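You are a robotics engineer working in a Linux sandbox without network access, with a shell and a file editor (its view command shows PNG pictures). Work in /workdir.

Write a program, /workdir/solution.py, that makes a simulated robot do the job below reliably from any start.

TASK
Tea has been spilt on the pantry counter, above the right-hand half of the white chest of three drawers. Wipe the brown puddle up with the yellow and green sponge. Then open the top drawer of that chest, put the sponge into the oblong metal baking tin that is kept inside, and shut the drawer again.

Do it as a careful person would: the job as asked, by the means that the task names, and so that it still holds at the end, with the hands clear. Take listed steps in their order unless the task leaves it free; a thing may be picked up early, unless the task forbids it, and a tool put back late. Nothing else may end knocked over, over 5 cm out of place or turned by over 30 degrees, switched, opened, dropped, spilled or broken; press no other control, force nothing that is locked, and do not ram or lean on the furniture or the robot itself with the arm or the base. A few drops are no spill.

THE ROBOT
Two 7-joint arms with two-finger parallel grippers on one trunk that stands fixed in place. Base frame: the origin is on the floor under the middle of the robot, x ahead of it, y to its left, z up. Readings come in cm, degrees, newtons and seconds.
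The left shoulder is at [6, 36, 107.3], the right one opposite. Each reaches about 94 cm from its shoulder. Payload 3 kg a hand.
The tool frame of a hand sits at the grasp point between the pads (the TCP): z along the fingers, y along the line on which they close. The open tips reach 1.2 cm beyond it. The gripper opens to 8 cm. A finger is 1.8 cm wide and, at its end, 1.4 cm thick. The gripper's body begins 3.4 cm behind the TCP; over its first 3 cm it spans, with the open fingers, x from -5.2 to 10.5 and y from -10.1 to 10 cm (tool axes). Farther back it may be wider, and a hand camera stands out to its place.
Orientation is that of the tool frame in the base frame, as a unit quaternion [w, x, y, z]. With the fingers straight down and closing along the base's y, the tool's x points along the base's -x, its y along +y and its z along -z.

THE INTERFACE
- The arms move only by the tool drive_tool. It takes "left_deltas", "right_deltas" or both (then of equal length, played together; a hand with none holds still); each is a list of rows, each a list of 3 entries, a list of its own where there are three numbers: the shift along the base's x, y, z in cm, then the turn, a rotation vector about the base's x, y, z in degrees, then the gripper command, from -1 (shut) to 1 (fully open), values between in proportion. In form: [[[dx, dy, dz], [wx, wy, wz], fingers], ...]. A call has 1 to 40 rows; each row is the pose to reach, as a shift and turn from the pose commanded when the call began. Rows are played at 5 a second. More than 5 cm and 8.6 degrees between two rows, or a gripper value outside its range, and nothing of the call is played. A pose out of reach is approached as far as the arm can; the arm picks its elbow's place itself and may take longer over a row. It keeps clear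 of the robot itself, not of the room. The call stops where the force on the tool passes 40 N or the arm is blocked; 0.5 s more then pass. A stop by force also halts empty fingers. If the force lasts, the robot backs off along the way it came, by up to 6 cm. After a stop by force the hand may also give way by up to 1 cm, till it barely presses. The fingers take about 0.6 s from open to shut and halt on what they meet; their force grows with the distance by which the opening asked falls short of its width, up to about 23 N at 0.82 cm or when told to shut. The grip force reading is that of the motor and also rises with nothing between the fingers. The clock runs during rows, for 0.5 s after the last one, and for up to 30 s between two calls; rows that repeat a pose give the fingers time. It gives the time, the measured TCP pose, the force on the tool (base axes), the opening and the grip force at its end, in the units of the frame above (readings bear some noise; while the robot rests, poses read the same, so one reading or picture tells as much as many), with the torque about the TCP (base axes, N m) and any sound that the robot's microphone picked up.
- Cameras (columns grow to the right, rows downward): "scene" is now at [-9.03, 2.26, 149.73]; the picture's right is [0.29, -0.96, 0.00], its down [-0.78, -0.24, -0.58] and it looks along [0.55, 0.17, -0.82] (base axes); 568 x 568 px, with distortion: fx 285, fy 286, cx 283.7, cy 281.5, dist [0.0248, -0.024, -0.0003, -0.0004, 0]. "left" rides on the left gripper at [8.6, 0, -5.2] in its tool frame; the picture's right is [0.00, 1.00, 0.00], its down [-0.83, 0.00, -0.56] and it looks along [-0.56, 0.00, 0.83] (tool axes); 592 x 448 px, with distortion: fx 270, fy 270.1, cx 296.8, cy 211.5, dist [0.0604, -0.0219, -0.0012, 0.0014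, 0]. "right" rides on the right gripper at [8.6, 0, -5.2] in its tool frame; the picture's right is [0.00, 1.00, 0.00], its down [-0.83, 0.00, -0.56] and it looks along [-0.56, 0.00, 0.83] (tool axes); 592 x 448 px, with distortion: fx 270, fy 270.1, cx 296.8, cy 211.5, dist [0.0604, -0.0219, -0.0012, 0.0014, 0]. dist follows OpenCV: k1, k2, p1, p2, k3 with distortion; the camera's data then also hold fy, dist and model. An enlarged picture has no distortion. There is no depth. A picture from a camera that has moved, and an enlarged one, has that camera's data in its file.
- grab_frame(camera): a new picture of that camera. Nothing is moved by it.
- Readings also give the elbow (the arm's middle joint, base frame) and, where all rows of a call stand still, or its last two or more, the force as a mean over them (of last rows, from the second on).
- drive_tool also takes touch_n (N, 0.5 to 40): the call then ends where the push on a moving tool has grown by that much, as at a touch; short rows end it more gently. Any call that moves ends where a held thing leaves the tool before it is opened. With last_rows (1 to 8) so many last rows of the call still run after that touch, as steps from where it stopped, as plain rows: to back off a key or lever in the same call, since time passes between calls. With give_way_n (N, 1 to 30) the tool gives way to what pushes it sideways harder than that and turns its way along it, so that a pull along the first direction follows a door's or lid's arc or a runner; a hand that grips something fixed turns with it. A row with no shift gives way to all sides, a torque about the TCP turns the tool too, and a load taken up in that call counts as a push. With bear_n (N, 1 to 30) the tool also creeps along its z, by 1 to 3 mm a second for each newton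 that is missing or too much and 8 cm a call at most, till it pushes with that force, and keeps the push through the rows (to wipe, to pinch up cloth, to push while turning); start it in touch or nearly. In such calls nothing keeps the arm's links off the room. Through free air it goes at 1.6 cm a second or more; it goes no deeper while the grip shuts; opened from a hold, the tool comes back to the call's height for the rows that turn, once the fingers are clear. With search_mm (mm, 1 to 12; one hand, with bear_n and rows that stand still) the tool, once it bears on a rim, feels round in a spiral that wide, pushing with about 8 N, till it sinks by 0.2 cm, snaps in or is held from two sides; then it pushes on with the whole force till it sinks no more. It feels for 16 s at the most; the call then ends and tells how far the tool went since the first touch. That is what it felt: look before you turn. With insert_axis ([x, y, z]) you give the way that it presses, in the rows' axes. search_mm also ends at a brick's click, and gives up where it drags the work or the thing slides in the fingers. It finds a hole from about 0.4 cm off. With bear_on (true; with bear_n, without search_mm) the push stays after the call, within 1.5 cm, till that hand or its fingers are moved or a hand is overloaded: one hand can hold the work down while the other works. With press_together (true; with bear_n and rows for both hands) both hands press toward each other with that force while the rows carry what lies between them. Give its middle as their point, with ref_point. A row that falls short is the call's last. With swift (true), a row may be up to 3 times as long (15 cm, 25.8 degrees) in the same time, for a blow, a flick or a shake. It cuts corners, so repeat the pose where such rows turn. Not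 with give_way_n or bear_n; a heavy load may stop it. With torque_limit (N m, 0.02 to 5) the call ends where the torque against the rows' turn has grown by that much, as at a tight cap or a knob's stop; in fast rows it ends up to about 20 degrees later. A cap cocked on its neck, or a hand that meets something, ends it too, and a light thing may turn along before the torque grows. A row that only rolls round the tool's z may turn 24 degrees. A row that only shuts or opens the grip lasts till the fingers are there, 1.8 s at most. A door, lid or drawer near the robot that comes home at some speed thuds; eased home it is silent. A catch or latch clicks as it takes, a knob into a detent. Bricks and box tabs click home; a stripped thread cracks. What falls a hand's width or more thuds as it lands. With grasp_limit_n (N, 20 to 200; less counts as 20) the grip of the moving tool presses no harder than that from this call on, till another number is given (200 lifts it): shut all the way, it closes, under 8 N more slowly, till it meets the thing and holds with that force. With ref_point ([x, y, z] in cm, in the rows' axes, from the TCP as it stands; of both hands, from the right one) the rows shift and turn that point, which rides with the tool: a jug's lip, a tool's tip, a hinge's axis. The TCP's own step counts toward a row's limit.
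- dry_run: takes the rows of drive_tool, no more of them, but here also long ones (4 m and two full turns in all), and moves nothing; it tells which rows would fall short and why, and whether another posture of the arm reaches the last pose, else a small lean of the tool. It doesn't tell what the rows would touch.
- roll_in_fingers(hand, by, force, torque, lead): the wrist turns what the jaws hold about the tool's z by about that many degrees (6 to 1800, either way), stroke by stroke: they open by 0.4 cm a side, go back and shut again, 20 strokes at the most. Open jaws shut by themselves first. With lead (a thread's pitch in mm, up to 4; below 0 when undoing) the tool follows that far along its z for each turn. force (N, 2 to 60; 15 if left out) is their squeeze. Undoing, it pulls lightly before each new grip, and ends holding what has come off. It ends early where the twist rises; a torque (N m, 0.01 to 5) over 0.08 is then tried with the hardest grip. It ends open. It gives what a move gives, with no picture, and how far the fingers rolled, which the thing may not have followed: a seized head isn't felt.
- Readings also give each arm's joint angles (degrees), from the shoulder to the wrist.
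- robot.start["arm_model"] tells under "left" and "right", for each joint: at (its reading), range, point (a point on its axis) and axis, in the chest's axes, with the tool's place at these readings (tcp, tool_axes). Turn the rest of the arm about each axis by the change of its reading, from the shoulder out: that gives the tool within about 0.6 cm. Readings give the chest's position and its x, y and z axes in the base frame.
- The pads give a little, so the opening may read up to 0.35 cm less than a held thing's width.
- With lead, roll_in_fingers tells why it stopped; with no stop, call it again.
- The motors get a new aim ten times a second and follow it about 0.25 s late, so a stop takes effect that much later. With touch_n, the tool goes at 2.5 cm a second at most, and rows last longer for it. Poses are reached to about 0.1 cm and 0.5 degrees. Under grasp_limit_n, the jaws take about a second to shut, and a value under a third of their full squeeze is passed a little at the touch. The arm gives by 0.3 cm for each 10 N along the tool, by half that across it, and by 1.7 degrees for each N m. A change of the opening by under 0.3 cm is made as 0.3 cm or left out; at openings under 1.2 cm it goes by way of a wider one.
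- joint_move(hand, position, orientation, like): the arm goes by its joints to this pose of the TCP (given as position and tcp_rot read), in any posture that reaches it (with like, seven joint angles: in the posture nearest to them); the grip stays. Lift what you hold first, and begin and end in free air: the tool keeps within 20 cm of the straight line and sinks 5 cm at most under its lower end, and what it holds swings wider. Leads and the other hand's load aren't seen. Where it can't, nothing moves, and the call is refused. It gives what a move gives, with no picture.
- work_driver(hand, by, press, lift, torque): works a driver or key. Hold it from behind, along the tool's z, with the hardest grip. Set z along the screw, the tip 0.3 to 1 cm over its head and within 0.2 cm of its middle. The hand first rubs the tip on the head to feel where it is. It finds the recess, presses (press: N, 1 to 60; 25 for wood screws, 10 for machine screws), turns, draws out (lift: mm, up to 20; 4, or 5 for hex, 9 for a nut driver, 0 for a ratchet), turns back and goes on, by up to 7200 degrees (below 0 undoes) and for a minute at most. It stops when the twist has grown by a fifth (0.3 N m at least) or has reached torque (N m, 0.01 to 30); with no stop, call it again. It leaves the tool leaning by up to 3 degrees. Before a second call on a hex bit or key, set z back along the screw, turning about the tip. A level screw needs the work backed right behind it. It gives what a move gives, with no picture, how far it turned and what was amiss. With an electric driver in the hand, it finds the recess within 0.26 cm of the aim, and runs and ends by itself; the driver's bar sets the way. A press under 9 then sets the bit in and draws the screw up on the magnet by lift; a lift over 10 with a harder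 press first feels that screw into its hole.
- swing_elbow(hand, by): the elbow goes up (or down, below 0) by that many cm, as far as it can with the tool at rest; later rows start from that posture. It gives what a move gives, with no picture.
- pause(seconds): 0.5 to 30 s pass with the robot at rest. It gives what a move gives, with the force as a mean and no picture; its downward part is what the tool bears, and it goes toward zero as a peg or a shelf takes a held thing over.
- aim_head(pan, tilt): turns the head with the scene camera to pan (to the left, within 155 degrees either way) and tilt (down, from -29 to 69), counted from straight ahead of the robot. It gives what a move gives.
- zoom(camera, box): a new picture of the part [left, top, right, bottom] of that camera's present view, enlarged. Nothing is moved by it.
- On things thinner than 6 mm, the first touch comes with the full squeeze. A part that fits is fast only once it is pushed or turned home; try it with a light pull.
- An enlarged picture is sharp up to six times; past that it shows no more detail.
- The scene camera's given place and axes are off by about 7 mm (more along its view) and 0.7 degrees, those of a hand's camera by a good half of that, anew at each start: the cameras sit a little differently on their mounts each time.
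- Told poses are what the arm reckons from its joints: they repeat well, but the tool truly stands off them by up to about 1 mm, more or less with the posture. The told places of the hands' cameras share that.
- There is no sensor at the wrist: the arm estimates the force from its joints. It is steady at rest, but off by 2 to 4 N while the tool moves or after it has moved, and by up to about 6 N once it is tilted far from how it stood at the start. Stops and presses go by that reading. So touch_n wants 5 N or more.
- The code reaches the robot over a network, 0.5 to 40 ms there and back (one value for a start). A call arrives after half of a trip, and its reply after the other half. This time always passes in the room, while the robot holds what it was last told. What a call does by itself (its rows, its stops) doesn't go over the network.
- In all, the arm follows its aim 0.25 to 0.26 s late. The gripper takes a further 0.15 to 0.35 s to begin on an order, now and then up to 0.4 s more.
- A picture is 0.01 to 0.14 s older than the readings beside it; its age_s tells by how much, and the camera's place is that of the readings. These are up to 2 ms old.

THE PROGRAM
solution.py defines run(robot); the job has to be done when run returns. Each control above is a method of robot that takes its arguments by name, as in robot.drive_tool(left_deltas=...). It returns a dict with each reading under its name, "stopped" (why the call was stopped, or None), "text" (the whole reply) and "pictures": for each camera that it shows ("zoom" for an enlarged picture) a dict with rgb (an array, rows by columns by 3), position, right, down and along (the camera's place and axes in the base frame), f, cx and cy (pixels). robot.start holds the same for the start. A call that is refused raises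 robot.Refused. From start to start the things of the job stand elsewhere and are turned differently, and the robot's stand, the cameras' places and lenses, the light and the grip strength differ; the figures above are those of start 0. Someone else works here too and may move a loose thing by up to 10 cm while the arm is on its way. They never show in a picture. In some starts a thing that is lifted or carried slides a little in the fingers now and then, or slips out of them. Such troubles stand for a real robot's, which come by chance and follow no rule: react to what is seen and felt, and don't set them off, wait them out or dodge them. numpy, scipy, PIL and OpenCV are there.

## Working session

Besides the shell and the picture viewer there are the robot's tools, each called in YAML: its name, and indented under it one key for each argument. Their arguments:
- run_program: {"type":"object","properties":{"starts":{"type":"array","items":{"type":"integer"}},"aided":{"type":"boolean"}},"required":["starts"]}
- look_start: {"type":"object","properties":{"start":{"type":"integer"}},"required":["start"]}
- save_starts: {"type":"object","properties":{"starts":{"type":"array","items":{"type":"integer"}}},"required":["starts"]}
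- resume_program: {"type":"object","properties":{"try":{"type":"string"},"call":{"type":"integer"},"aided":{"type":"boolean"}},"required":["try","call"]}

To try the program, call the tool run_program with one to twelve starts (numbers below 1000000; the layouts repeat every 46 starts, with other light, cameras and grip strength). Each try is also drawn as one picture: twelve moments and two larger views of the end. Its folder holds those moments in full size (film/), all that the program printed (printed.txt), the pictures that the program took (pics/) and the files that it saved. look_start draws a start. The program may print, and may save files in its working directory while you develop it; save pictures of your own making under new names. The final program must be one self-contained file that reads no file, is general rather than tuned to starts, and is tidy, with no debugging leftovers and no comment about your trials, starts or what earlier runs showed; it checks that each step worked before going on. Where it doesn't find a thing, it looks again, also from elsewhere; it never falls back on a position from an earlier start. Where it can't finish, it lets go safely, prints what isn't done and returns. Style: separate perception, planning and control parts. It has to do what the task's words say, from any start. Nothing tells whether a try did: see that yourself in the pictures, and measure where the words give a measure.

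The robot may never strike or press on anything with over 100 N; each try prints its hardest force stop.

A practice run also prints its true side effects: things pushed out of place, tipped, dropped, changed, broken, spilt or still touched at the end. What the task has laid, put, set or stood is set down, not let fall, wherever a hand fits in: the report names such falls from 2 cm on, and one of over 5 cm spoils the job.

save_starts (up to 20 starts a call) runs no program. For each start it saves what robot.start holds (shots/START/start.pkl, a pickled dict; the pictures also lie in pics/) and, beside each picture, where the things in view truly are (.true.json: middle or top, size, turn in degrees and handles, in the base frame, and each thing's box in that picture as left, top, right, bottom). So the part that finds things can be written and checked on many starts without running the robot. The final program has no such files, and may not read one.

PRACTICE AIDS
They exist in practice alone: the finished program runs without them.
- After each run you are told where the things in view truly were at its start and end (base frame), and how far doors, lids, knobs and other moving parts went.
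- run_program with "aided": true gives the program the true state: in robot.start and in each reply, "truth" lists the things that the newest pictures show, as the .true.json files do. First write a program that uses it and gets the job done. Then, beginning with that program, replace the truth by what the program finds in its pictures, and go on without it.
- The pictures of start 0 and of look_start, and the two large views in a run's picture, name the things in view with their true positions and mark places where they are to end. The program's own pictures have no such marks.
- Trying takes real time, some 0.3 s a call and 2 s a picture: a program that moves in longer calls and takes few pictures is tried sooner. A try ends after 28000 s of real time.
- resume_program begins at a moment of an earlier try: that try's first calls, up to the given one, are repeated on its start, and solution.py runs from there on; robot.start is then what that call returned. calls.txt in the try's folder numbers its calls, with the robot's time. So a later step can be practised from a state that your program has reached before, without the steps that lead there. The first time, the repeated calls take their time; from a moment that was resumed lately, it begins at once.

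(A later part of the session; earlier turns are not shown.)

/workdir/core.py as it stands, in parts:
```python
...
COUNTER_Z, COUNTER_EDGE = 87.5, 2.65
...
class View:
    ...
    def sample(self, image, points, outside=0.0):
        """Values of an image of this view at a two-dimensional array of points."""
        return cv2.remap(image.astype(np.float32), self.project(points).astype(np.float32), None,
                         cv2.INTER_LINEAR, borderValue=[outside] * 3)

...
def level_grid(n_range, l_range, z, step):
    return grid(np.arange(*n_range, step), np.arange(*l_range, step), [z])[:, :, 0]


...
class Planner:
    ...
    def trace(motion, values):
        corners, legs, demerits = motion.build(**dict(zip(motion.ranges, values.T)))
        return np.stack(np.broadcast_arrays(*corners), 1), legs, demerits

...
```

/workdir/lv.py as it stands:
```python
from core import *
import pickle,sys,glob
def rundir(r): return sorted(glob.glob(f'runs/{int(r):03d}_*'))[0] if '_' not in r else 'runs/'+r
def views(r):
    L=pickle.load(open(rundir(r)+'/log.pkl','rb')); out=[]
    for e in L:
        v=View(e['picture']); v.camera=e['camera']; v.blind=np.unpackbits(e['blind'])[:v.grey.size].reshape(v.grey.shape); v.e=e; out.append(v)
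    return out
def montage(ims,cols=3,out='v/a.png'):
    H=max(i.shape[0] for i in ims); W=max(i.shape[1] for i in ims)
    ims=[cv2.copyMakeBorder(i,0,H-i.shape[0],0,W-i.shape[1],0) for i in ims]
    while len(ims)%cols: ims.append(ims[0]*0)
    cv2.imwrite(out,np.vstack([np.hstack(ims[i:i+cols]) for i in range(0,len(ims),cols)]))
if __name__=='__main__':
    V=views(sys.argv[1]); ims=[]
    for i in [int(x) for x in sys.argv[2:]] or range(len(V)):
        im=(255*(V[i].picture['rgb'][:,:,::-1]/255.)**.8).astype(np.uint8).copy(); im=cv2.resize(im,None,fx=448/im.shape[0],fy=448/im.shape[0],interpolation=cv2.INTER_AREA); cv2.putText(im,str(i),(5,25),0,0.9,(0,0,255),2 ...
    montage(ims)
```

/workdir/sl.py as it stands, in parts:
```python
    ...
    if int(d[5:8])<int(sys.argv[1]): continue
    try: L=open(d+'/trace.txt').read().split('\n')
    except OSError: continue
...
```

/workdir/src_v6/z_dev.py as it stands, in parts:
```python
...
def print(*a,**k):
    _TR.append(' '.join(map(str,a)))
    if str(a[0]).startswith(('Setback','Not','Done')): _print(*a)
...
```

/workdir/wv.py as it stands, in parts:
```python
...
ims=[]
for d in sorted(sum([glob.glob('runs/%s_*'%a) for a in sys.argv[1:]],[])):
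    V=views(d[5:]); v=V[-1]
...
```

run_program:
  starts: [921,968,1015,1065,1114,1164,1225,1248,1312,1362,1401,1449]

```text
start 921: the program ran to its end; ended at 270 s after 105 calls; force stops 0; side effects: none; picture: runs/037_start921/film.png
truly, at the start (base frame, cm): sponge middle [57.6, -66.2, 89.1]; top pantry drawer middle [65.5, -59.9, 67.0], slid to 0.0 (shut 0.0, open 29.6); loaf pan middle [74.5, -81.9, 64.4], turned 180.0 degrees; chai tea box middle [65.4, -27.0, 90.3], turned 179.0 degrees; black tea box middle [65.4, -36.5, 90.3], turned -175.0 degrees
truly, at the end (base frame, cm): top pantry drawer middle [65.5, -59.9, 67.0], slid to 0.0 (shut 0.0, open 29.6); loaf pan middle [74.5, -81.9, 64.4], turned 180.0 degrees; black tea box middle [65.4, -36.5, 90.3], turned -175.0 degrees
truly, parts that move: top pantry drawer slides from 0 (shut) to 296 (open) mm: 0 at the start, 0 to 289.4 on the way, 0 at the end; kettle switch turns from 0 (shut) to 14 (open) degrees: 0 at the start, 0 to 0 on the way, 0 at the end; kettle lid turns from 0 (shut) to 82 (open) degrees: -0 at the start, -0 to -0 on the way, -0 at the end; rice cooker cook button slides from 0 (shut) to 3 (open) mm: -0 at the start, -0 to -0 on the way, -0 at the end; toaster browning dial turns from 0 (shut) to 250 (open) degrees: 100 at the start, 100 to 100 on the way, 100 at the end; rice cooker stop button slides from 0 (shut) to 3 (open) mm: -0 at the start, -0 to -0 on the way, -0 at the end; middle pantry drawer slides from 0 (shut) to 296 (open) mm: 0 at the start, 0 to 0 on the way, 0 at the end; baking cupboard door turns from 0 (shut) to 105 (open) degrees: 0 at the start, 0 to 0 on the way, 0 at the end
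Done.

start 968: the program ran to its end; ended at 319 s after 130 calls; force stops 0; side effects: none; picture: runs/037_start968/film.png
truly, at the start (base frame, cm): sponge middle [57.3, -24.8, 89.1]; top pantry drawer middle [65.6, -19.9, 67.0], slid to 0.0 (shut 0.0, open 29.6); loaf pan middle [74.6, -41.8, 64.4], turned 180.0 degrees; black tea box middle [65.4, 3.5, 90.3], turned -175.0 degrees; wooden tray middle [70.7, 1.5, 90.4], turned -180.0 degrees; chai tea box middle [65.4, 13.0, 90.3], turned 179.0 degrees; lemon tea box middle [76.2, 3.5, 90.3], turned -178.0 degrees; mint tea box middle [76.2, 13.0, 90.3], turned 176.0 degrees; kettle switch middle [72.8, -24.3, 91.3], turned to 0.0 degrees (shut 0.0, open 14.0); kettle lid middle [78.0, -34.1, 109.0], turned to -0.0 degrees (shut 0.0, open 82.0); kettle middle [75.2, -34.0, 98.9], turned 180.0 degrees; kettle plug middle [94.0, -16.0, 103.0], turned -90.0 degrees; rice cooker cook button middle [74.4, -57.2, 100.0], slid to -0.0 (shut 0.0, open 0.3); kettle base middle [78.3, -34.0, 88.6], turned 180.0 degrees; kettle cord middle [86.7, -27.6, 89.7]; toaster browning dial middle [46.4, -74.7, 91.3], turned to 100.0 degrees (shut 0.0, open 250.0)
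truly, at the end (base frame, cm): sponge middle [74.9, -38.4, 63.4]; top pantry drawer middle [65.6, -19.9, 67.0], slid to 0.0 (shut 0.0, open 29.6); loaf pan middle [74.6, -41.8, 64.4], turned 180.0 degrees; microwave door middle [20.5, -78.8, 98.7], turned to 0.0 degrees (shut 0.0, open 95.0); toaster browning dial middle [46.4, -74.7, 91.3], turned to 100.0 degrees (shut 0.0, open 250.0); toaster cancel button middle [52.1, -72.8, 91.3], slid to -0.0 (shut 0.0, open 0.2)
truly, parts that move: top pantry drawer slides from 0 (shut) to 296 (open) mm: 0 at the start, 0 to 290.1 on the way, 0 at the end; kettle switch turns from 0 (shut) to 14 (open) degrees: 0 at the start, 0 to 0 on the way, 0 at the end; kettle lid turns from 0 (shut) to 82 (open) degrees: -0 at the start, -0 to -0 on the way, -0 at the end; rice cooker cook button slides from 0 (shut) to 3 (open) mm: -0 at the start, -0 to -0 on the way, -0 at the end; toaster browning dial turns from 0 (shut) to 250 (open) degrees: 100 at the start, 100 to 100 on the way, 100 at the end; microwave door turns from 0 (shut) to 95 (open) degrees: 0 at the start, 0 to 0 on the way, 0 at the end; rice cooker stop button slides from 0 (shut) to 3 (open) mm: -0 at the start, -0 to -0 on the way, -0 at the end; middle pantry drawer slides from 0 (shut) to 296 (open) mm: 0 at the start, 0 to 0 on the way, 0 at the end
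Done.

start 1015: the program ran to its end; ended at 300 s after 112 calls; force stops 0; side effects: none; picture: runs/037_start1015/film.png
truly, at the start (base frame, cm): sponge middle [65.3, 24.3, 89.1]; top pantry drawer middle [67.5, 32.3, 67.0], slid to 0.0 (shut 0.0, open 29.6); loaf pan middle [89.4, 23.1, 64.4], turned -135.0 degrees; black tea box middle [50.8, 48.7, 90.3], turned -130.0 degrees; chai tea box middle [44.1, 55.4, 90.3], turned -136.0 degrees; wooden tray middle [56.0, 51.1, 90.4], turned -135.0 degrees; toaster cancel button middle [95.4, -14.6, 91.3], slid to -0.0 (shut 0.0, open 0.2); toaster browning dial middle [92.7, -20.0, 91.3], turned to 100.0 degrees (shut 0.0, open 250.0); lemon tea box middle [58.5, 56.4, 90.3], turned -133.0 degrees; rice cooker cook button middle [100.1, 12.2, 100.0], slid to -0.0 (shut 0.0, open 0.3); mint tea box middle [51.8, 63.1, 90.3], turned -139.0 degrees; kettle lid middle [86.3, 31.0, 109.0], turned to -0.0 degrees (shut 0.0, open 82.0); kettle middle [84.3, 29.1, 98.9], turned -135.0 degrees; kettle switch middle [75.7, 34.2, 91.3], turned to 0.0 degrees (shut 0.0, open 14.0); microwave door middle [77.3, -41.2, 98.7], turned to 0.0 degrees (shut 0.0, open 95.0); toaster lever middle [104.0, -21.5, 100.1], slid to -0.0 (shut 0.0, open 7.6)
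truly, at the end (base frame, cm): sponge middle [87.4, 24.6, 63.4]; top pantry drawer middle [67.5, 32.3, 67.0], slid to 0.0 (shut 0.0, open 29.6); loaf pan middle [89.4, 23.1, 64.4], turned -135.0 degrees; chai tea box middle [44.1, 55.4, 90.3], turned -136.0 degrees; black tea box middle [50.8, 48.7, 90.3], turned -130.0 degrees; microwave timer dial middle [61.0, -54.8, 101.2], turned to 0.0 degrees (shut 0.0, open 180.0); microwave start button middle [60.3, -56.6, 94.9], slid to -0.0 (shut 0.0, open 0.3); wooden tray middle [56.0, 51.1, 90.4], turned -135.0 degrees; mint tea box middle [51.8, 63.1, 90.3], turned -139.0 degrees; microwave stop button middle [62.9, -54.0, 94.9], slid to -0.0 (shut 0.0, open 0.3); lemon tea box middle [58.5, 56.4, 90.3], turned -133.0 degrees; slotted wooden block middle [52.8, -72.7, 97.5], turned -139.0 degrees
truly, parts that move: top pantry drawer slides from 0 (shut) to 296 (open) mm: 0 at the start, 0 to 218.8 on the way, 0 at the end; toaster cancel button slides from 0 (shut) to 2 (open) mm: -0 at the start, -0 to -0 on the way, -0 at the end; toaster browning dial turns from 0 (shut) to 250 (open) degrees: 100 at the start, 100 to 100 on the way, 100 at the end; rice cooker cook button slides from 0 (shut) to 3 (open) mm: -0 at the start, -0 to -0 on the way, -0 at the end; kettle lid turns from 0 (shut) to 82 (open) degrees: -0 at the start, -0 to -0 on the way, -0 at the end; kettle switch turns from 0 (shut) to 14 (open) degrees: 0 at the start, 0 to 0 on the way, 0 at the end; microwave door turns from 0 (shut) to 95 (open) degrees: 0 at the start, 0 to 0 on the way, 0 at the end; toaster lever slides from 0 (shut) to 76 (open) mm: -0 at the start, -0 to -0 on the way, -0 at the end
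Done.

start 1065: the program ran to its end; ended at 326 s after 121 calls; force stops 0; side effects: none; picture: runs/037_start1065/film.png
truly, at the start (base frame, cm): sponge middle [65.5, 28.6, 89.1]; top pantry drawer middle [67.5, 32.3, 67.0], slid to 0.0 (shut 0.0, open 29.6); loaf pan middle [89.4, 23.1, 64.4], turned -135.0 degrees; black tea box middle [50.8, 48.7, 90.3], turned -130.0 degrees; chai tea box middle [44.1, 55.4, 90.3], turned -136.0 degrees; wooden tray middle [56.0, 51.1, 90.4], turned -135.0 degrees; lemon tea box middle [58.5, 56.4, 90.3], turned -133.0 degrees; mint tea box middle [51.8, 63.1, 90.3], turned -139.0 degrees; kettle switch middle [75.7, 34.2, 91.3], turned to 0.0 degrees (shut 0.0, open 14.0); kettle lid middle [86.3, 31.0, 109.0], turned to -0.0 degrees (shut 0.0, open 82.0)
truly, at the end (base frame, cm): sponge middle [87.3, 24.9, 63.4]; top pantry drawer middle [67.5, 32.3, 67.0], slid to 0.0 (shut 0.0, open 29.6); loaf pan middle [89.4, 23.1, 64.4], turned -135.0 degrees; chai tea box middle [44.1, 55.4, 90.3], turned -136.0 degrees; black tea box middle [50.8, 48.7, 90.3], turned -130.0 degrees; microwave timer dial middle [61.0, -54.8, 101.2], turned to 0.0 degrees (shut 0.0, open 180.0); wooden tray middle [56.0, 51.1, 90.4], turned -135.0 degrees; microwave start button middle [60.3, -56.6, 94.9], slid to -0.0 (shut 0.0, open 0.3); mint tea box middle [51.8, 63.1, 90.3], turned -139.0 degrees; microwave stop button middle [62.9, -54.0, 94.9], slid to -0.0 (shut 0.0, open 0.3); lemon tea box middle [58.5, 56.4, 90.3], turned -133.0 degrees; slotted wooden block middle [52.8, -72.7, 97.5], turned -139.0 degrees
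truly, parts that move: top pantry drawer slides from 0 (shut) to 296 (open) mm: 0 at the start, 0 to 230.6 on the way, 0 at the end; kettle switch turns from 0 (shut) to 14 (open) degrees: 0 at the start, 0 to 0 on the way, 0 at the end; kettle lid turns from 0 (shut) to 82 (open) degrees: -0 at the start, -0 to -0 on the way, -0 at the end; microwave timer dial turns from 0 (shut) to 180 (open) degrees: 0 at the start, 0 to 0 on the way, 0 at the end; microwave door turns from 0 (shut) to 95 (open) degrees: 0 at the start, 0 to 0 on the way, 0 at the end; microwave stop button slides from 0 (shut) to 3 (open) mm: -0 at the start, -0 to -0 on the way, -0 at the end; microwave start button slides from 0 (shut) to 3 (open) mm: -0 at the start, -0 to -0 on the way, -0 at the end; rice cooker cook button slides from 0 (shut) to 3 (open) mm: -0 at the start, -0 to -0 on the way, -0 at the end
Done.

start 1114: the program ran to its end; ended at 265 s after 104 calls; force stops 0; side effects: none; picture: runs/037_start1114/film.png
truly, at the start (base frame, cm): sponge middle [66.0, 14.5, 89.1]; top pantry drawer middle [71.0, 21.7, 67.0], slid to 0.0 (shut 0.0, open 29.6); loaf pan middle [92.9, 12.6, 64.4], turned -135.0 degrees; black tea box middle [54.4, 38.1, 90.3], turned -130.0 degrees; wooden tray middle [59.5, 40.5, 90.4], turned -135.0 degrees; lemon tea box middle [62.0, 45.8, 90.3], turned -133.0 degrees; chai tea box middle [47.7, 44.8, 90.3], turned -136.0 degrees; kettle switch middle [79.3, 23.6, 91.3], turned to 0.0 degrees (shut 0.0, open 14.0); mint tea box middle [55.3, 52.5, 90.3], turned -139.0 degrees; kettle plug middle [88.4, 44.6, 103.0], turned -45.0 degrees; kettle lid middle [89.8, 20.5, 109.0], turned to -0.0 degrees (shut 0.0,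 open 82.0); kettle middle [87.8, 18.5, 98.9], turned -135.0 degrees; kettle cord middle [91.4, 31.2, 89.7]; kettle base middle [90.0, 20.7, 88.6], turned -135.0 degrees
truly, at the end (base frame, cm): sponge middle [90.0, 15.4, 63.4]; top pantry drawer middle [71.0, 21.7, 67.0], slid to 0.0 (shut 0.0, open 29.6); loaf pan middle [92.9, 12.6, 64.4], turned -135.0 degrees; chai tea box middle [47.7, 44.8, 90.3], turned -136.0 degrees; black tea box middle [54.4, 38.1, 90.3], turned -130.0 degrees; mint tea box middle [55.3, 52.5, 90.3], turned -139.0 degrees; wooden tray middle [59.5, 40.5, 90.4], turned -135.0 degrees; lemon tea box middle [62.0, 45.8, 90.3], turned -133.0 degrees; microwave timer dial middle [64.6, -65.4, 101.2], turned to 0.0 degrees (shut 0.0, open 180.0); microwave start button middle [63.8, -67.2, 94.9], slid to -0.0 (shut 0.0, open 0.3); microwave stop button middle [66.4, -64.6, 94.9], slid to -0.0 (shut 0.0, open 0.3)
truly, parts that move: top pantry drawer slides from 0 (shut) to 296 (open) mm: 0 at the start, 0 to 275 on the way, 0 at the end; kettle switch turns from 0 (shut) to 14 (open) degrees: 0 at the start, 0 to 0 on the way, 0 at the end; kettle lid turns from 0 (shut) to 82 (open) degrees: -0 at the start, -0 to -0 on the way, -0 at the end; microwave timer dial turns from 0 (shut) to 180 (open) degrees: 0 at the start, 0 to 0 on the way, 0 at the end; microwave start button slides from 0 (shut) to 3 (open) mm: -0 at the start, -0 to -0 on the way, -0 at the end; microwave stop button slides from 0 (shut) to 3 (open) mm: -0 at the start, -0 to -0 on the way, -0 at the end; microwave door turns from 0 (shut) to 95 (open) degrees: 0 at the start, 0 to 0 on the way, 0 at the end; rice cooker cook button slides from 0 (shut) to 3 (open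) mm: -0 at the start, -0 to -0 on the way, -0 at the end
Done.

start 1164: the program ran to its end; ended at 306 s after 121 calls; force stops 0; side effects: none; picture: runs/037_start1164/film.png
truly, at the start (base frame, cm): sponge middle [62.7, -18.9, 89.1]; top pantry drawer middle [70.6, -14.9, 67.0], slid to 0.0 (shut 0.0, open 29.6); loaf pan middle [79.6, -36.8, 64.4], turned 180.0 degrees; black tea box middle [70.4, 8.5, 90.3], turned -175.0 degrees; chai tea box middle [70.4, 18.0, 90.3], turned 179.0 degrees; wooden tray middle [75.7, 6.5, 90.4], turned -180.0 degrees; lemon tea box middle [81.2, 8.5, 90.3], turned -178.0 degrees; mint tea box middle [81.2, 18.0, 90.3], turned 176.0 degrees; toaster browning dial middle [51.4, -69.7, 91.3], turned to 100.0 degrees (shut 0.0, open 250.0); toaster cancel button middle [57.1, -67.8, 91.3], slid to -0.0 (shut 0.0, open 0.2); kettle switch middle [77.8, -19.3, 91.3], turned to 0.0 degrees (shut 0.0, open 14.0); kettle lid middle [83.0, -29.1, 109.0], turned to -0.0 degrees (shut 0.0, open 82.0); kettle middle [80.2, -29.0, 98.9], turned 180.0 degrees; rice cooker cook button middle [79.4, -52.2, 100.0], slid to -0.0 (shut 0.0, open 0.3); kettle plug middle [99.0, -11.0, 103.0], turned -90.0 degrees; microwave door middle [25.5, -73.8, 98.7], turned to 0.0 degrees (shut 0.0, open 95.0)
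truly, at the end (base frame, cm): sponge middle [79.6, -34.8, 63.4]; top pantry drawer middle [70.6, -14.9, 67.0], slid to 0.0 (shut 0.0, open 29.6); loaf pan middle [79.6, -36.8, 64.4], turned 180.0 degrees; microwave door middle [25.5, -73.8, 98.7], turned to 0.0 degrees (shut 0.0, open 95.0); toaster browning dial middle [51.4, -69.7, 91.3], turned to 100.0 degrees (shut 0.0, open 250.0); toaster cancel button middle [57.1, -67.8, 91.3], slid to -0.0 (shut 0.0, open 0.2)
truly, parts that move: top pantry drawer slides from 0 (shut) to 296 (open) mm: 0 at the start, 0 to 294.4 on the way, 0 at the end; toaster browning dial turns from 0 (shut) to 250 (open) degrees: 100 at the start, 100 to 100 on the way, 100 at the end; toaster cancel button slides from 0 (shut) to 2 (open) mm: -0 at the start, -0 to -0 on the way, -0 at the end; kettle switch turns from 0 (shut) to 14 (open) degrees: 0 at the start, 0 to 0 on the way, 0 at the end; kettle lid turns from 0 (shut) to 82 (open) degrees: -0 at the start, -0 to -0 on the way, -0 at the end; rice cooker cook button slides from 0 (shut) to 3 (open) mm: -0 at the start, -0 to -0 on the way, -0 at the end; microwave door turns from 0 (shut) to 95 (open) degrees: 0 at the start, 0 to 0 on the way, 0 at the end; rice cooker stop button slides from 0 (shut) to 3 (open) mm: -0 at the start, -0 to -0 on the way, -0 at the end
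Done.

start 1225: the program ran to its end; ended at 317 s after 116 calls; force stops 0; side effects: none; picture: runs/037_start1225/film.png
truly, at the start (base frame, cm): sponge middle [68.7, 19.2, 89.1]; top pantry drawer middle [71.0, 28.8, 67.0], slid to 0.0 (shut 0.0, open 29.6); loaf pan middle [97.6, 20.6, 64.4], turned -51.0 degrees; black tea box middle [54.4, 45.2, 90.3], turned -130.0 degrees; chai tea box middle [47.6, 51.9, 90.3], turned -136.0 degrees; wooden tray middle [59.5, 47.5, 90.4], turned -135.0 degrees; lemon tea box middle [62.0, 52.8, 90.3], turned -133.0 degrees; mint tea box middle [55.3, 59.5, 90.3], turned -139.0 degrees; kettle switch middle [79.3, 30.7, 91.3], turned to 0.0 degrees (shut 0.0, open 14.0); microwave door middle [80.9, -44.7, 98.7], turned to 0.0 degrees (shut 0.0, open 95.0); kettle plug middle [88.4, 51.6, 103.0], turned -45.0 degrees; kettle lid middle [89.8, 27.5, 109.0], turned to -0.0 degrees (shut 0.0, open 82.0); toaster browning dial middle [96.3, -23.5, 91.3], turned to 100.0 degrees (shut 0.0, open 250.0)
truly, at the end (base frame, cm): sponge middle [89.6, 17.5, 63.4]; top pantry drawer middle [71.0, 28.8, 67.0], slid to 0.0 (shut 0.0, open 29.6); loaf pan middle [93.6, 20.5, 64.4], turned -53.0 degrees; chai tea box middle [47.6, 51.9, 90.3], turned -136.0 degrees; black tea box middle [54.4, 45.2, 90.3], turned -130.0 degrees; microwave timer dial middle [64.6, -58.3, 101.2], turned to 0.0 degrees (shut 0.0, open 180.0); wooden tray middle [59.5, 47.5, 90.4], turned -135.0 degrees; mint tea box middle [55.3, 59.5, 90.3], turned -139.0 degrees; lemon tea box middle [62.0, 52.8, 90.3], turned -133.0 degrees; microwave start button middle [63.8, -60.1, 94.9], slid to -0.0 (shut 0.0, open 0.3);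 microwave stop button middle [66.4, -57.5, 94.9], slid to -0.0 (shut 0.0, open 0.3)
truly, parts that move: top pantry drawer slides from 0 (shut) to 296 (open) mm: 0 at the start, 0 to 271.8 on the way, 0 at the end; kettle switch turns from 0 (shut) to 14 (open) degrees: 0 at the start, 0 to 0 on the way, 0 at the end; microwave door turns from 0 (shut) to 95 (open) degrees: 0 at the start, 0 to 0 on the way, 0 at the end; kettle lid turns from 0 (shut) to 82 (open) degrees: -0 at the start, -0 to -0 on the way, -0 at the end; toaster browning dial turns from 0 (shut) to 250 (open) degrees: 100 at the start, 100 to 100 on the way, 100 at the end; microwave timer dial turns from 0 (shut) to 180 (open) degrees: 0 at the start, 0 to 0 on the way, 0 at the end; microwave stop button slides from 0 (shut) to 3 (open) mm: -0 at the start, -0 to -0 on the way, -0 at the end; microwave start button slides from 0 (shut) to 3 (open) mm: -0 at the start, -0 to -0 on the way, -0 at the end
Done.

start 1248: the program ran to its end; ended at 370 s after 132 calls; force stops 0; side effects: sponge was let fall 2 cm into its place; picture: runs/037_start1248/film.png
truly, at the start (base frame, cm): sponge middle [72.8, 15.9, 89.1]; top pantry drawer middle [74.5, 25.3, 67.0], slid to 0.0 (shut 0.0, open 29.6); loaf pan middle [100.2, 17.8, 64.4], turned -41.0 degrees; black tea box middle [57.9, 41.7, 90.3], turned -130.0 degrees; chai tea box middle [51.2, 48.4, 90.3], turned -136.0 degrees; wooden tray middle [63.1, 44.0, 90.4], turned -135.0 degrees; lemon tea box middle [65.5, 49.3, 90.3], turned -133.0 degrees; mint tea box middle [58.8, 56.0, 90.3], turned -139.0 degrees; kettle switch middle [82.8, 27.2, 91.3], turned to 0.0 degrees (shut 0.0, open 14.0); kettle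 plug middle [91.9, 48.1, 103.0], turned -45.0 degrees; kettle lid middle [93.3, 24.0, 109.0], turned to -0.0 degrees (shut 0.0, open 82.0); kettle middle [91.3, 22.0, 98.9], turned -135.0 degrees
truly, at the end (base frame, cm): sponge middle [93.4, 14.5, 63.4]; top pantry drawer middle [74.5, 25.3, 67.0], slid to 0.0 (shut 0.0, open 29.6); loaf pan middle [96.9, 17.5, 64.4], turned -47.0 degrees; chai tea box middle [51.2, 48.4, 90.3], turned -136.0 degrees; black tea box middle [57.9, 41.7, 90.3], turned -130.0 degrees; wooden tray middle [63.1, 44.0, 90.4], turned -135.0 degrees; mint tea box middle [58.8, 56.0, 90.3], turned -139.0 degrees; lemon tea box middle [65.5, 49.3, 90.3], turned -133.0 degrees; microwave timer dial middle [68.1, -61.9, 101.2], turned to 0.0 degrees (shut 0.0, open 180.0)
truly, parts that move: top pantry drawer slides from 0 (shut) to 296 (open) mm: 0 at the start, 0 to 289.8 on the way, 0 at the end; kettle switch turns from 0 (shut) to 14 (open) degrees: 0 at the start, 0 to 0 on the way, 0 at the end; kettle lid turns from 0 (shut) to 82 (open) degrees: -0 at the start, -0 to -0 on the way, -0 at the end; microwave door turns from 0 (shut) to 95 (open) degrees: 0 at the start, 0 to 0 on the way, 0 at the end; rice cooker cook button slides from 0 (shut) to 3 (open) mm: -0 at the start, -0 to -0 on the way, -0 at the end; toaster cancel button slides from 0 (shut) to 2 (open) mm: -0 at the start, -0 to -0 on the way, -0 at the end; toaster browning dial turns from 0 (shut) to 250 (open) degrees: 100 at the start, 100 to 100 on the way, 100 at the end; rice cooker stop button slides from 0 (shut) to 3 (open) mm: -0 at the start, -0 to -0 on the way, -0 at the end
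Done.

start 1312: the program ran to its end; ended at 325 s after 119 calls; force stops 0; side effects: none; picture: runs/037_start1312/film.png
truly, at the start (base frame, cm): sponge middle [73.5, 18.4, 89.1]; top pantry drawer middle [74.5, 25.3, 67.0], slid to 0.0 (shut 0.0, open 29.6); loaf pan middle [99.6, 18.4, 64.4], turned 144.0 degrees; black tea box middle [57.9, 41.7, 90.3], turned -130.0 degrees; chai tea box middle [51.2, 48.4, 90.3], turned -136.0 degrees; wooden tray middle [63.1, 44.0, 90.4], turned -135.0 degrees; lemon tea box middle [65.5, 49.3, 90.3], turned -133.0 degrees; mint tea box middle [58.8, 56.0, 90.3], turned -139.0 degrees; kettle switch middle [82.8, 27.2, 91.3], turned to 0.0 degrees (shut 0.0, open 14.0); kettle plug middle [91.9, 48.1, 103.0], turned -45.0 degrees; kettle lid middle [93.3, 24.0, 109.0], turned to -0.0 degrees (shut 0.0, open 82.0); microwave door middle [84.4, -48.3, 98.7], turned to 0.0 degrees (shut 0.0, open 95.0); kettle middle [91.3, 22.0, 98.9], turned -135.0 degrees
truly, at the end (base frame, cm): sponge middle [96.2, 17.7, 63.4]; top pantry drawer middle [74.5, 25.3, 67.0], slid to 0.0 (shut 0.0, open 29.6); loaf pan middle [96.5, 18.0, 64.4], turned 136.0 degrees; chai tea box middle [51.2, 48.4, 90.3], turned -136.0 degrees; black tea box middle [57.9, 41.7, 90.3], turned -130.0 degrees; mint tea box middle [58.8, 56.0, 90.3], turned -139.0 degrees; wooden tray middle [63.1, 44.0, 90.4], turned -135.0 degrees; lemon tea box middle [65.5, 49.3, 90.3], turned -133.0 degrees; microwave timer dial middle [68.1, -61.9, 101.2], turned to 0.0 degrees (shut 0.0, open 180.0)
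truly, parts that move: top pantry drawer slides from 0 (shut) to 296 (open) mm: 0 at the start, 0 to 289 on the way, 0 at the end; kettle switch turns from 0 (shut) to 14 (open) degrees: 0 at the start, 0 to 0 on the way, 0 at the end; kettle lid turns from 0 (shut) to 82 (open) degrees: -0 at the start, -0 to -0 on the way, -0 at the end; microwave door turns from 0 (shut) to 95 (open) degrees: 0 at the start, 0 to 0 on the way, 0 at the end; rice cooker cook button slides from 0 (shut) to 3 (open) mm: -0 at the start, -0 to -0 on the way, -0 at the end; toaster cancel button slides from 0 (shut) to 2 (open) mm: -0 at the start, -0 to -0 on the way, -0 at the end; rice cooker stop button slides from 0 (shut) to 3 (open) mm: -0 at the start, -0 to -0 on the way, -0 at the end; toaster browning dial turns from 0 (shut) to 250 (open) degrees: 100 at the start, 100 to 100 on the way, 100 at the end
Done.

start 1362: the program ran to its end; ended at 333 s after 123 calls; force stops 0; side effects: none; picture: runs/037_start1362/film.png
truly, at the start (base frame, cm): sponge middle [74.0, 15.1, 89.1]; top pantry drawer middle [74.5, 25.3, 67.0], slid to 0.0 (shut 0.0, open 29.6); loaf pan middle [98.5, 19.7, 64.4], turned 130.0 degrees; black tea box middle [57.9, 41.7, 90.3], turned -130.0 degrees; wooden tray middle [63.1, 44.0, 90.4], turned -135.0 degrees; chai tea box middle [51.2, 48.4, 90.3], turned -136.0 degrees; lemon tea box middle [65.5, 49.3, 90.3], turned -133.0 degrees; mint tea box middle [58.8, 56.0, 90.3], turned -139.0 degrees; kettle switch middle [82.8, 27.2, 91.3], turned to 0.0 degrees (shut 0.0, open 14.0); kettle lid middle [93.3, 24.0, 109.0], turned to -0.0 degrees (shut 0.0, open 82.0); kettle plug middle [91.9, 48.1, 103.0], turned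 -45.0 degrees; kettle middle [91.3, 22.0, 98.9], turned -135.0 degrees; microwave door middle [84.4, -48.3, 98.7], turned to 0.0 degrees (shut 0.0, open 95.0)
truly, at the end (base frame, cm): sponge middle [93.8, 17.5, 63.4]; top pantry drawer middle [74.5, 25.3, 67.0], slid to 0.0 (shut 0.0, open 29.6); loaf pan middle [95.3, 18.5, 64.4], turned 132.0 degrees; chai tea box middle [51.2, 48.4, 90.3], turned -136.0 degrees; black tea box middle [57.9, 41.7, 90.3], turned -130.0 degrees; wooden tray middle [63.1, 44.0, 90.4], turned -135.0 degrees; mint tea box middle [58.8, 56.0, 90.3], turned -139.0 degrees; microwave timer dial middle [68.1, -61.9, 101.2], turned to 0.0 degrees (shut 0.0, open 180.0); lemon tea box middle [65.5, 49.3, 90.3], turned -133.0 degrees
truly, parts that move: top pantry drawer slides from 0 (shut) to 296 (open) mm: 0 at the start, 0 to 289.9 on the way, 0 at the end; kettle switch turns from 0 (shut) to 14 (open) degrees: 0 at the start, 0 to 0 on the way, 0 at the end; kettle lid turns from 0 (shut) to 82 (open) degrees: -0 at the start, -0 to -0 on the way, -0 at the end; microwave door turns from 0 (shut) to 95 (open) degrees: 0 at the start, 0 to 0 on the way, 0 at the end; rice cooker cook button slides from 0 (shut) to 3 (open) mm: -0 at the start, -0 to -0 on the way, -0 at the end; toaster cancel button slides from 0 (shut) to 2 (open) mm: -0 at the start, -0 to -0 on the way, -0 at the end; toaster browning dial turns from 0 (shut) to 250 (open) degrees: 100 at the start, 100 to 100 on the way, 100 at the end; rice cooker stop button slides from 0 (shut) to 3 (open) mm: -0 at the start, -0 to -0 on the way, -0 at the end
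Done.

start 1401: the program ran to its end; ended at 308 s after 124 calls; force stops 0; side effects: none; picture: runs/037_start1401/film.png
truly, at the start (base frame, cm): sponge middle [57.9, -21.6, 89.1]; top pantry drawer middle [65.6, -19.9, 67.0], slid to 0.0 (shut 0.0, open 29.6); loaf pan middle [74.6, -41.8, 64.4], turned 180.0 degrees; black tea box middle [65.4, 3.5, 90.3], turned -175.0 degrees; chai tea box middle [65.4, 13.0, 90.3], turned 179.0 degrees; wooden tray middle [70.7, 1.5, 90.4], turned -180.0 degrees; toaster cancel button middle [52.1, -72.8, 91.3], slid to -0.0 (shut 0.0, open 0.2); rice cooker cook button middle [74.4, -57.2, 100.0], slid to -0.0 (shut 0.0, open 0.3); toaster browning dial middle [46.4, -74.7, 91.3], turned to 100.0 degrees (shut 0.0, open 250.0); kettle lid middle [78.0, -34.1, 109.0], turned to -0.0 degrees (shut 0.0, open 82.0); lemon tea box middle [76.2, 3.5, 90.3], turned -178.0 degrees; kettle middle [75.2, -34.0, 98.9], turned 180.0 degrees; mint tea box middle [76.2, 13.0, 90.3], turned 176.0 degrees; rice cooker stop button middle [80.4, -56.5, 100.0], slid to -0.0 (shut 0.0, open 0.3); microwave door middle [20.5, -78.8, 98.7], turned to 0.0 degrees (shut 0.0, open 95.0); toaster lever middle [53.3, -83.7, 100.1], slid to -0.0 (shut 0.0, open 7.6)
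truly, at the end (base frame, cm): sponge middle [74.9, -41.1, 63.4]; top pantry drawer middle [65.6, -19.9, 67.0], slid to 0.0 (shut 0.0, open 29.6); loaf pan middle [74.6, -41.8, 64.4], turned 180.0 degrees; microwave door middle [20.5, -78.8, 98.7], turned to 0.0 degrees (shut 0.0, open 95.0); toaster browning dial middle [46.4, -74.7, 91.3], turned to 100.0 degrees (shut 0.0, open 250.0); toaster cancel button middle [52.1, -72.8, 91.3], slid to -0.0 (shut 0.0, open 0.2)
truly, parts that move: top pantry drawer slides from 0 (shut) to 296 (open) mm: 0 at the start, 0 to 294.8 on the way, 0 at the end; toaster cancel button slides from 0 (shut) to 2 (open) mm: -0 at the start, -0 to -0 on the way, -0 at the end; rice cooker cook button slides from 0 (shut) to 3 (open) mm: -0 at the start, -0 to -0 on the way, -0 at the end; toaster browning dial turns from 0 (shut) to 250 (open) degrees: 100 at the start, 100 to 100 on the way, 100 at the end; kettle lid turns from 0 (shut) to 82 (open) degrees: -0 at the start, -0 to -0 on the way, -0 at the end; rice cooker stop button slides from 0 (shut) to 3 (open) mm: -0 at the start, -0 to -0 on the way, -0 at the end; microwave door turns from 0 (shut) to 95 (open) degrees: 0 at the start, 0 to 0 on the way, 0 at the end; toaster lever slides from 0 (shut) to 76 (open) mm: -0 at the start, -0 to -0 on the way, -0 at the end
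Done.

start 1449: the program ran to its end; ended at 274 s after 105 calls; force stops 0; side effects: none; picture: runs/037_start1449/film.png
truly, at the start (base frame, cm): sponge middle [63.6, 23.5, 89.1]; top pantry drawer middle [67.5, 32.3, 67.0], slid to 0.0 (shut 0.0, open 29.6); loaf pan middle [89.4, 23.1, 64.4], turned -135.0 degrees; black tea box middle [50.8, 48.7, 90.3], turned -130.0 degrees; chai tea box middle [44.1, 55.4, 90.3], turned -136.0 degrees; wooden tray middle [56.0, 51.1, 90.4], turned -135.0 degrees; lemon tea box middle [58.5, 56.4, 90.3], turned -133.0 degrees; mint tea box middle [51.8, 63.1, 90.3], turned -139.0 degrees; toaster browning dial middle [92.7, -20.0, 91.3], turned to 100.0 degrees (shut 0.0, open 250.0); toaster cancel button middle [95.4, -14.6, 91.3], slid to -0.0 (shut 0.0, open 0.2); microwave door middle [77.3, -41.2, 98.7], turned to 0.0 degrees (shut 0.0, open 95.0); kettle switch middle [75.7, 34.2, 91.3], turned to 0.0 degrees (shut 0.0, open 14.0); rice cooker cook button middle [100.1, 12.2, 100.0], slid to -0.0 (shut 0.0, open 0.3); kettle lid middle [86.3, 31.0, 109.0], turned to -0.0 degrees (shut 0.0, open 82.0); toaster lever middle [104.0, -21.5, 100.1], slid to -0.0 (shut 0.0, open 7.6); kettle middle [84.3, 29.1, 98.9], turned -135.0 degrees
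truly, at the end (base frame, cm): sponge middle [86.7, 25.7, 63.4]; top pantry drawer middle [67.5, 32.3, 67.0], slid to 0.0 (shut 0.0, open 29.6); loaf pan middle [89.4, 23.2, 64.4], turned -135.0 degrees; chai tea box middle [44.1, 55.4, 90.3], turned -136.0 degrees; black tea box middle [50.8, 48.7, 90.3], turned -130.0 degrees; microwave timer dial middle [61.0, -54.8, 101.2], turned to 0.0 degrees (shut 0.0, open 180.0); microwave start button middle [60.3, -56.6, 94.9], slid to -0.0 (shut 0.0, open 0.3); wooden tray middle [56.0, 51.1, 90.4], turned -135.0 degrees; mint tea box middle [51.8, 63.1, 90.3], turned -139.0 degrees; microwave stop button middle [62.9, -54.0, 94.9], slid to -0.0 (shut 0.0, open 0.3); lemon tea box middle [58.5, 56.4, 90.3], turned -133.0 degrees; slotted wooden block middle [52.8, -72.7, 97.5], turned -139.0 degrees
truly, parts that move: top pantry drawer slides from 0 (shut) to 296 (open) mm: 0 at the start, 0 to 225.7 on the way, 0 at the end; toaster browning dial turns from 0 (shut) to 250 (open) degrees: 100 at the start, 100 to 100 on the way, 100 at the end; toaster cancel button slides from 0 (shut) to 2 (open) mm: -0 at the start, -0 to -0 on the way, -0 at the end; microwave door turns from 0 (shut) to 95 (open) degrees: 0 at the start, 0 to 0 on the way, 0 at the end; kettle switch turns from 0 (shut) to 14 (open) degrees: 0 at the start, 0 to 0 on the way, 0 at the end; rice cooker cook button slides from 0 (shut) to 3 (open) mm: -0 at the start, -0 to -0 on the way, -0 at the end; kettle lid turns from 0 (shut) to 82 (open) degrees: -0 at the start, -0 to -0 on the way, -0 at the end; toaster lever slides from 0 (shut) to 76 (open) mm: -0 at the start, -0 to -0 on the way, -0 at the end
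Done.
```

```bash
cd /workdir && export OMP_NUM_THREADS=1 && cat > tv.py <<'E'
from lv import *
import re
ims=[]
for d in sorted(sum([glob.glob('runs/%s_*'%a) for a in sys.argv[1:]],[])):
    V=views(d[5:]); v=V[-1]; tr=open(d+'/trace.txt').read()
    g=level_grid((2,21),(-27,-8),COUNTER_Z,0.11)[::-1,::-1]
    im=v.sample(v.rgb[:,:,::-1],g); im=im/np.median(im.reshape(-1,3),0)
    im=np.clip((im-1)*2.2*200+200,0,255).astype(np.uint8).copy(); cv2.putText(im,d[14:],(3,165),0,0.5,(0,0,255),1); ims.append(im)
    m=re.findall(r'tin \((\S+) (\S+)',tr)
    n,l=map(float,m[-1]) if m else (0,-20); v=V[-2]
    g=level_grid((n-14,n+14),(l-14,l+14),66,0.162)[::-1,::-1]
    ims.append((255*np.clip(v.sample(v.rgb[:,:,::-1],g)*1.6,0,1)**.6).astype(np.uint8))
    print(d[14:],'costs',re.findall(r'plan (\w)\w+ (?:take_sponge|draw_tin|free_sponge|drag_sponge) (\S+)',tr).__repr__().replace("'",'').replace(', ',' '),'open',[round(float(x),1) for x in re.findall(r'opening ([-\d.e]+)',tr)])
montage(ims,8)
E
python3 tv.py 037
```

```text
1015 costs [(r 63.1) (l 15.0) (l 35.7) (r 42.0)] open [21.7, -0.1]
1065 costs [(r None) (l None) (r None) (l None) (r 13.2) (l 0.6) (l 9.8) (l 11.7)] open [23.5, -0.1]
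1114 costs [(r 11.7) (r 7.2)] open [27.6, -0.1]
1164 costs [(r 19.2) (r 6.7)] open [8.9, 29.6, 0.0]
1225 costs [(r 26.0) (l 18.2) (l 1.1) (l 16.5) (r 9.6)] open [27.2, 0.0]
1248 costs [(r None) (l None) (r 39.0) (l 1.4) (l 30.1) (r 63.8) (r 1.0) (r 14.7)] open [28.9, -0.2]
1312 costs [(r None) (l 32.7) (r 1.1) (r 14.4)] open [29.0, -0.1]
1362 costs [(r None) (l 70.3) (r 1.1) (r 11.8)] open [29.0, -0.2]
1401 costs [(r 8.8) (r 9.1)] open [8.9, 29.3, -0.2]
1449 costs [(r 20.6) (r 24.6) (l 24.4)] open [22.3, -0.1]
921 costs [(r 11.2) (r 7.2)] open [29.1, 0.0]
968 costs [(r 11.3) (r 9.8)] open [9.0, 29.0, 0.0]
```

View /workdir/v/a.png

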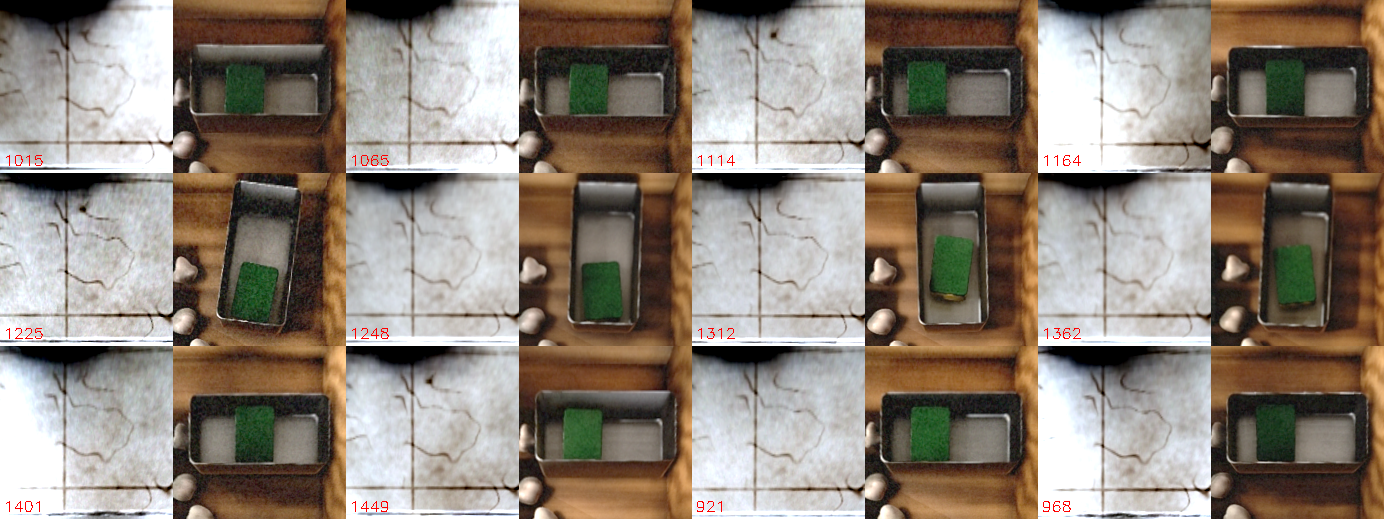

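```bash
cd /workdir && export OMP_NUM_THREADS=1 && cat > ws.py <<'E'
from lv import *
import re
rows=[]
for d in sorted(sum([glob.glob('runs/%s_*'%a) for a in sys.argv[1:]],[])):
    L=open(d+'/trace.txt').read().split('\n')
    k=[i for i,l in enumerate(L) if l.startswith('plan') and ' wipe ' in l]
    if not k: continue
    h=L[k[0]].split()[1]; i=max(j for j in range(k[0]) if L[j].startswith('plan %s take_sponge'%h) and 'None' not in L[j])
    cs=[list(map(float,re.split(r'[ |]',c))) for c in re.findall(r'\(([^)]*)\)',L[i])]
    sp=[list(map(float,re.findall(r'[-\d.]+',l)[:2])) for l in L[:i] if l.startswith('  sponge (')][-1]
    g=cs[1]; a=np.radians(g[-1]); along=(np.array(g[:2])-sp)@[np.cos(a),np.sin(a)]
    tea=[float(x) for x in re.findall(r'[-\d.]+',[l for l in L if l.startswith('  tea')][0].split('cm2')[1])]
    v=views(d[5:])[-1]; p=v.sample(v.rgb,level_grid((16.7,17.4),(-17.4,-16.7),COUNTER_Z,0.1)).mean((0,1)); q=np.median(v.sample(v.rgb,level_grid((15,18),(-19,-16),COUNTER_Z,0.1)),(0,1))
    rows.append((round(float(1-p[2]/q[2]),2),d[5:],h,'head %.0f along %.1f far %.1f pitch %.2f roll %.2f'%(cs[6][-1],along,tea[2],cs[6][3],cs[6][4]),'mid',cs[6][:2],cs[7][:2]))
for r in sorted(rows): print(*r)
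E
python3 ws.py 035 036 037
```

```text
0.07 037_start1312 left head -7 along -1.3 far 15.1 pitch 0.52 roll -0.14 mid [10.0, -11.9] [8.5, -21.4]
0.07 037_start1362 left head -7 along -1.3 far 15.9 pitch 0.53 roll -0.13 mid [10.3, -11.6] [8.7, -21.5]
0.08 037_start1248 left head -7 along -1.3 far 15.0 pitch 0.52 roll -0.14 mid [10.0, -11.8] [8.5, -21.3]
0.1 036_start709 left head -4 along -0.8 far 15.3 pitch 0.51 roll -0.14 mid [10.4, -11.7] [9.2, -21.2]
0.1 037_start1164 right head 16 along -1.3 far 15.3 pitch 0.43 roll 0.12 mid [7.7, -13.0] [10.3, -22.1]
0.11 036_start756 left head -8 along -1.3 far 15.3 pitch 0.52 roll -0.14 mid [10.2, -11.6] [8.5, -21.3]
0.12 035_start146 left head -7 along -1.3 far 15.1 pitch 0.52 roll -0.15 mid [10.1, -11.6] [8.5, -21.2]
0.12 037_start1401 right head 14 along -1.2 far 15.3 pitch 0.44 roll 0.11 mid [7.8, -12.9] [10.1, -22.0]
0.12 037_start921 right head 14 along -1.3 far 15.4 pitch 0.41 roll 0.10 mid [7.8, -12.9] [10.2, -22.1]
0.13 035_start709 left head -3 along -0.7 far 15.3 pitch 0.51 roll -0.13 mid [10.3, -11.6] [9.4, -21.1]
0.13 035_start756 left head -8 along -1.3 far 15.3 pitch 0.52 roll -0.15 mid [10.2, -11.6] [8.4, -21.4]
0.13 036_start832 left head 14 along -1.3 far 15.1 pitch 0.41 roll 0.10 mid [7.9, -12.9] [10.1, -22.0]
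0.13 037_start1065 left head 14 along -1.3 far 15.3 pitch 0.45 roll 0.11 mid [7.8, -12.7] [10.1, -21.9]
0.13 037_start968 right head 11 along -1.3 far 15.3 pitch 0.46 roll 0.09 mid [8.0, -12.7] [9.9, -22.1]
0.14 036_start657 left head 12 along -1.3 far 15.0 pitch 0.48 roll 0.10 mid [7.9, -12.9] [9.8, -22.0]
0.15 035_start657 left head 12 along -1.3 far 15.3 pitch 0.48 roll 0.10 mid [8.0, -12.9] [9.9, -22.1]
0.2 037_start1015 left head 14 along -0.9 far 15.1 pitch 0.42 roll 0.10 mid [8.2, -13.0] [10.5, -22.2]
0.24 035_start832 left head 15 along -1.3 far 15.1 pitch 0.40 roll 0.11 mid [7.7, -12.9] [10.1, -22.0]
0.3 037_start1449 right head 5 along -1.3 far 15.1 pitch 0.53 roll 0.05 mid [8.5, -12.5] [9.3, -21.6]
0.32 037_start1114 right head 3 along -1.2 far 15.1 pitch 0.50 roll 0.03 mid [8.9, -12.3] [9.3, -21.3]
0.39 037_start1225 left head 8 along -1.3 far 15.1 pitch 0.43 roll 0.06 mid [8.1, -12.9] [9.4, -21.7]
0.4 036_start782 right head 8 along -1.2 far 15.0 pitch 0.52 roll 0.07 mid [8.2, -12.8] [9.4, -21.6]
```

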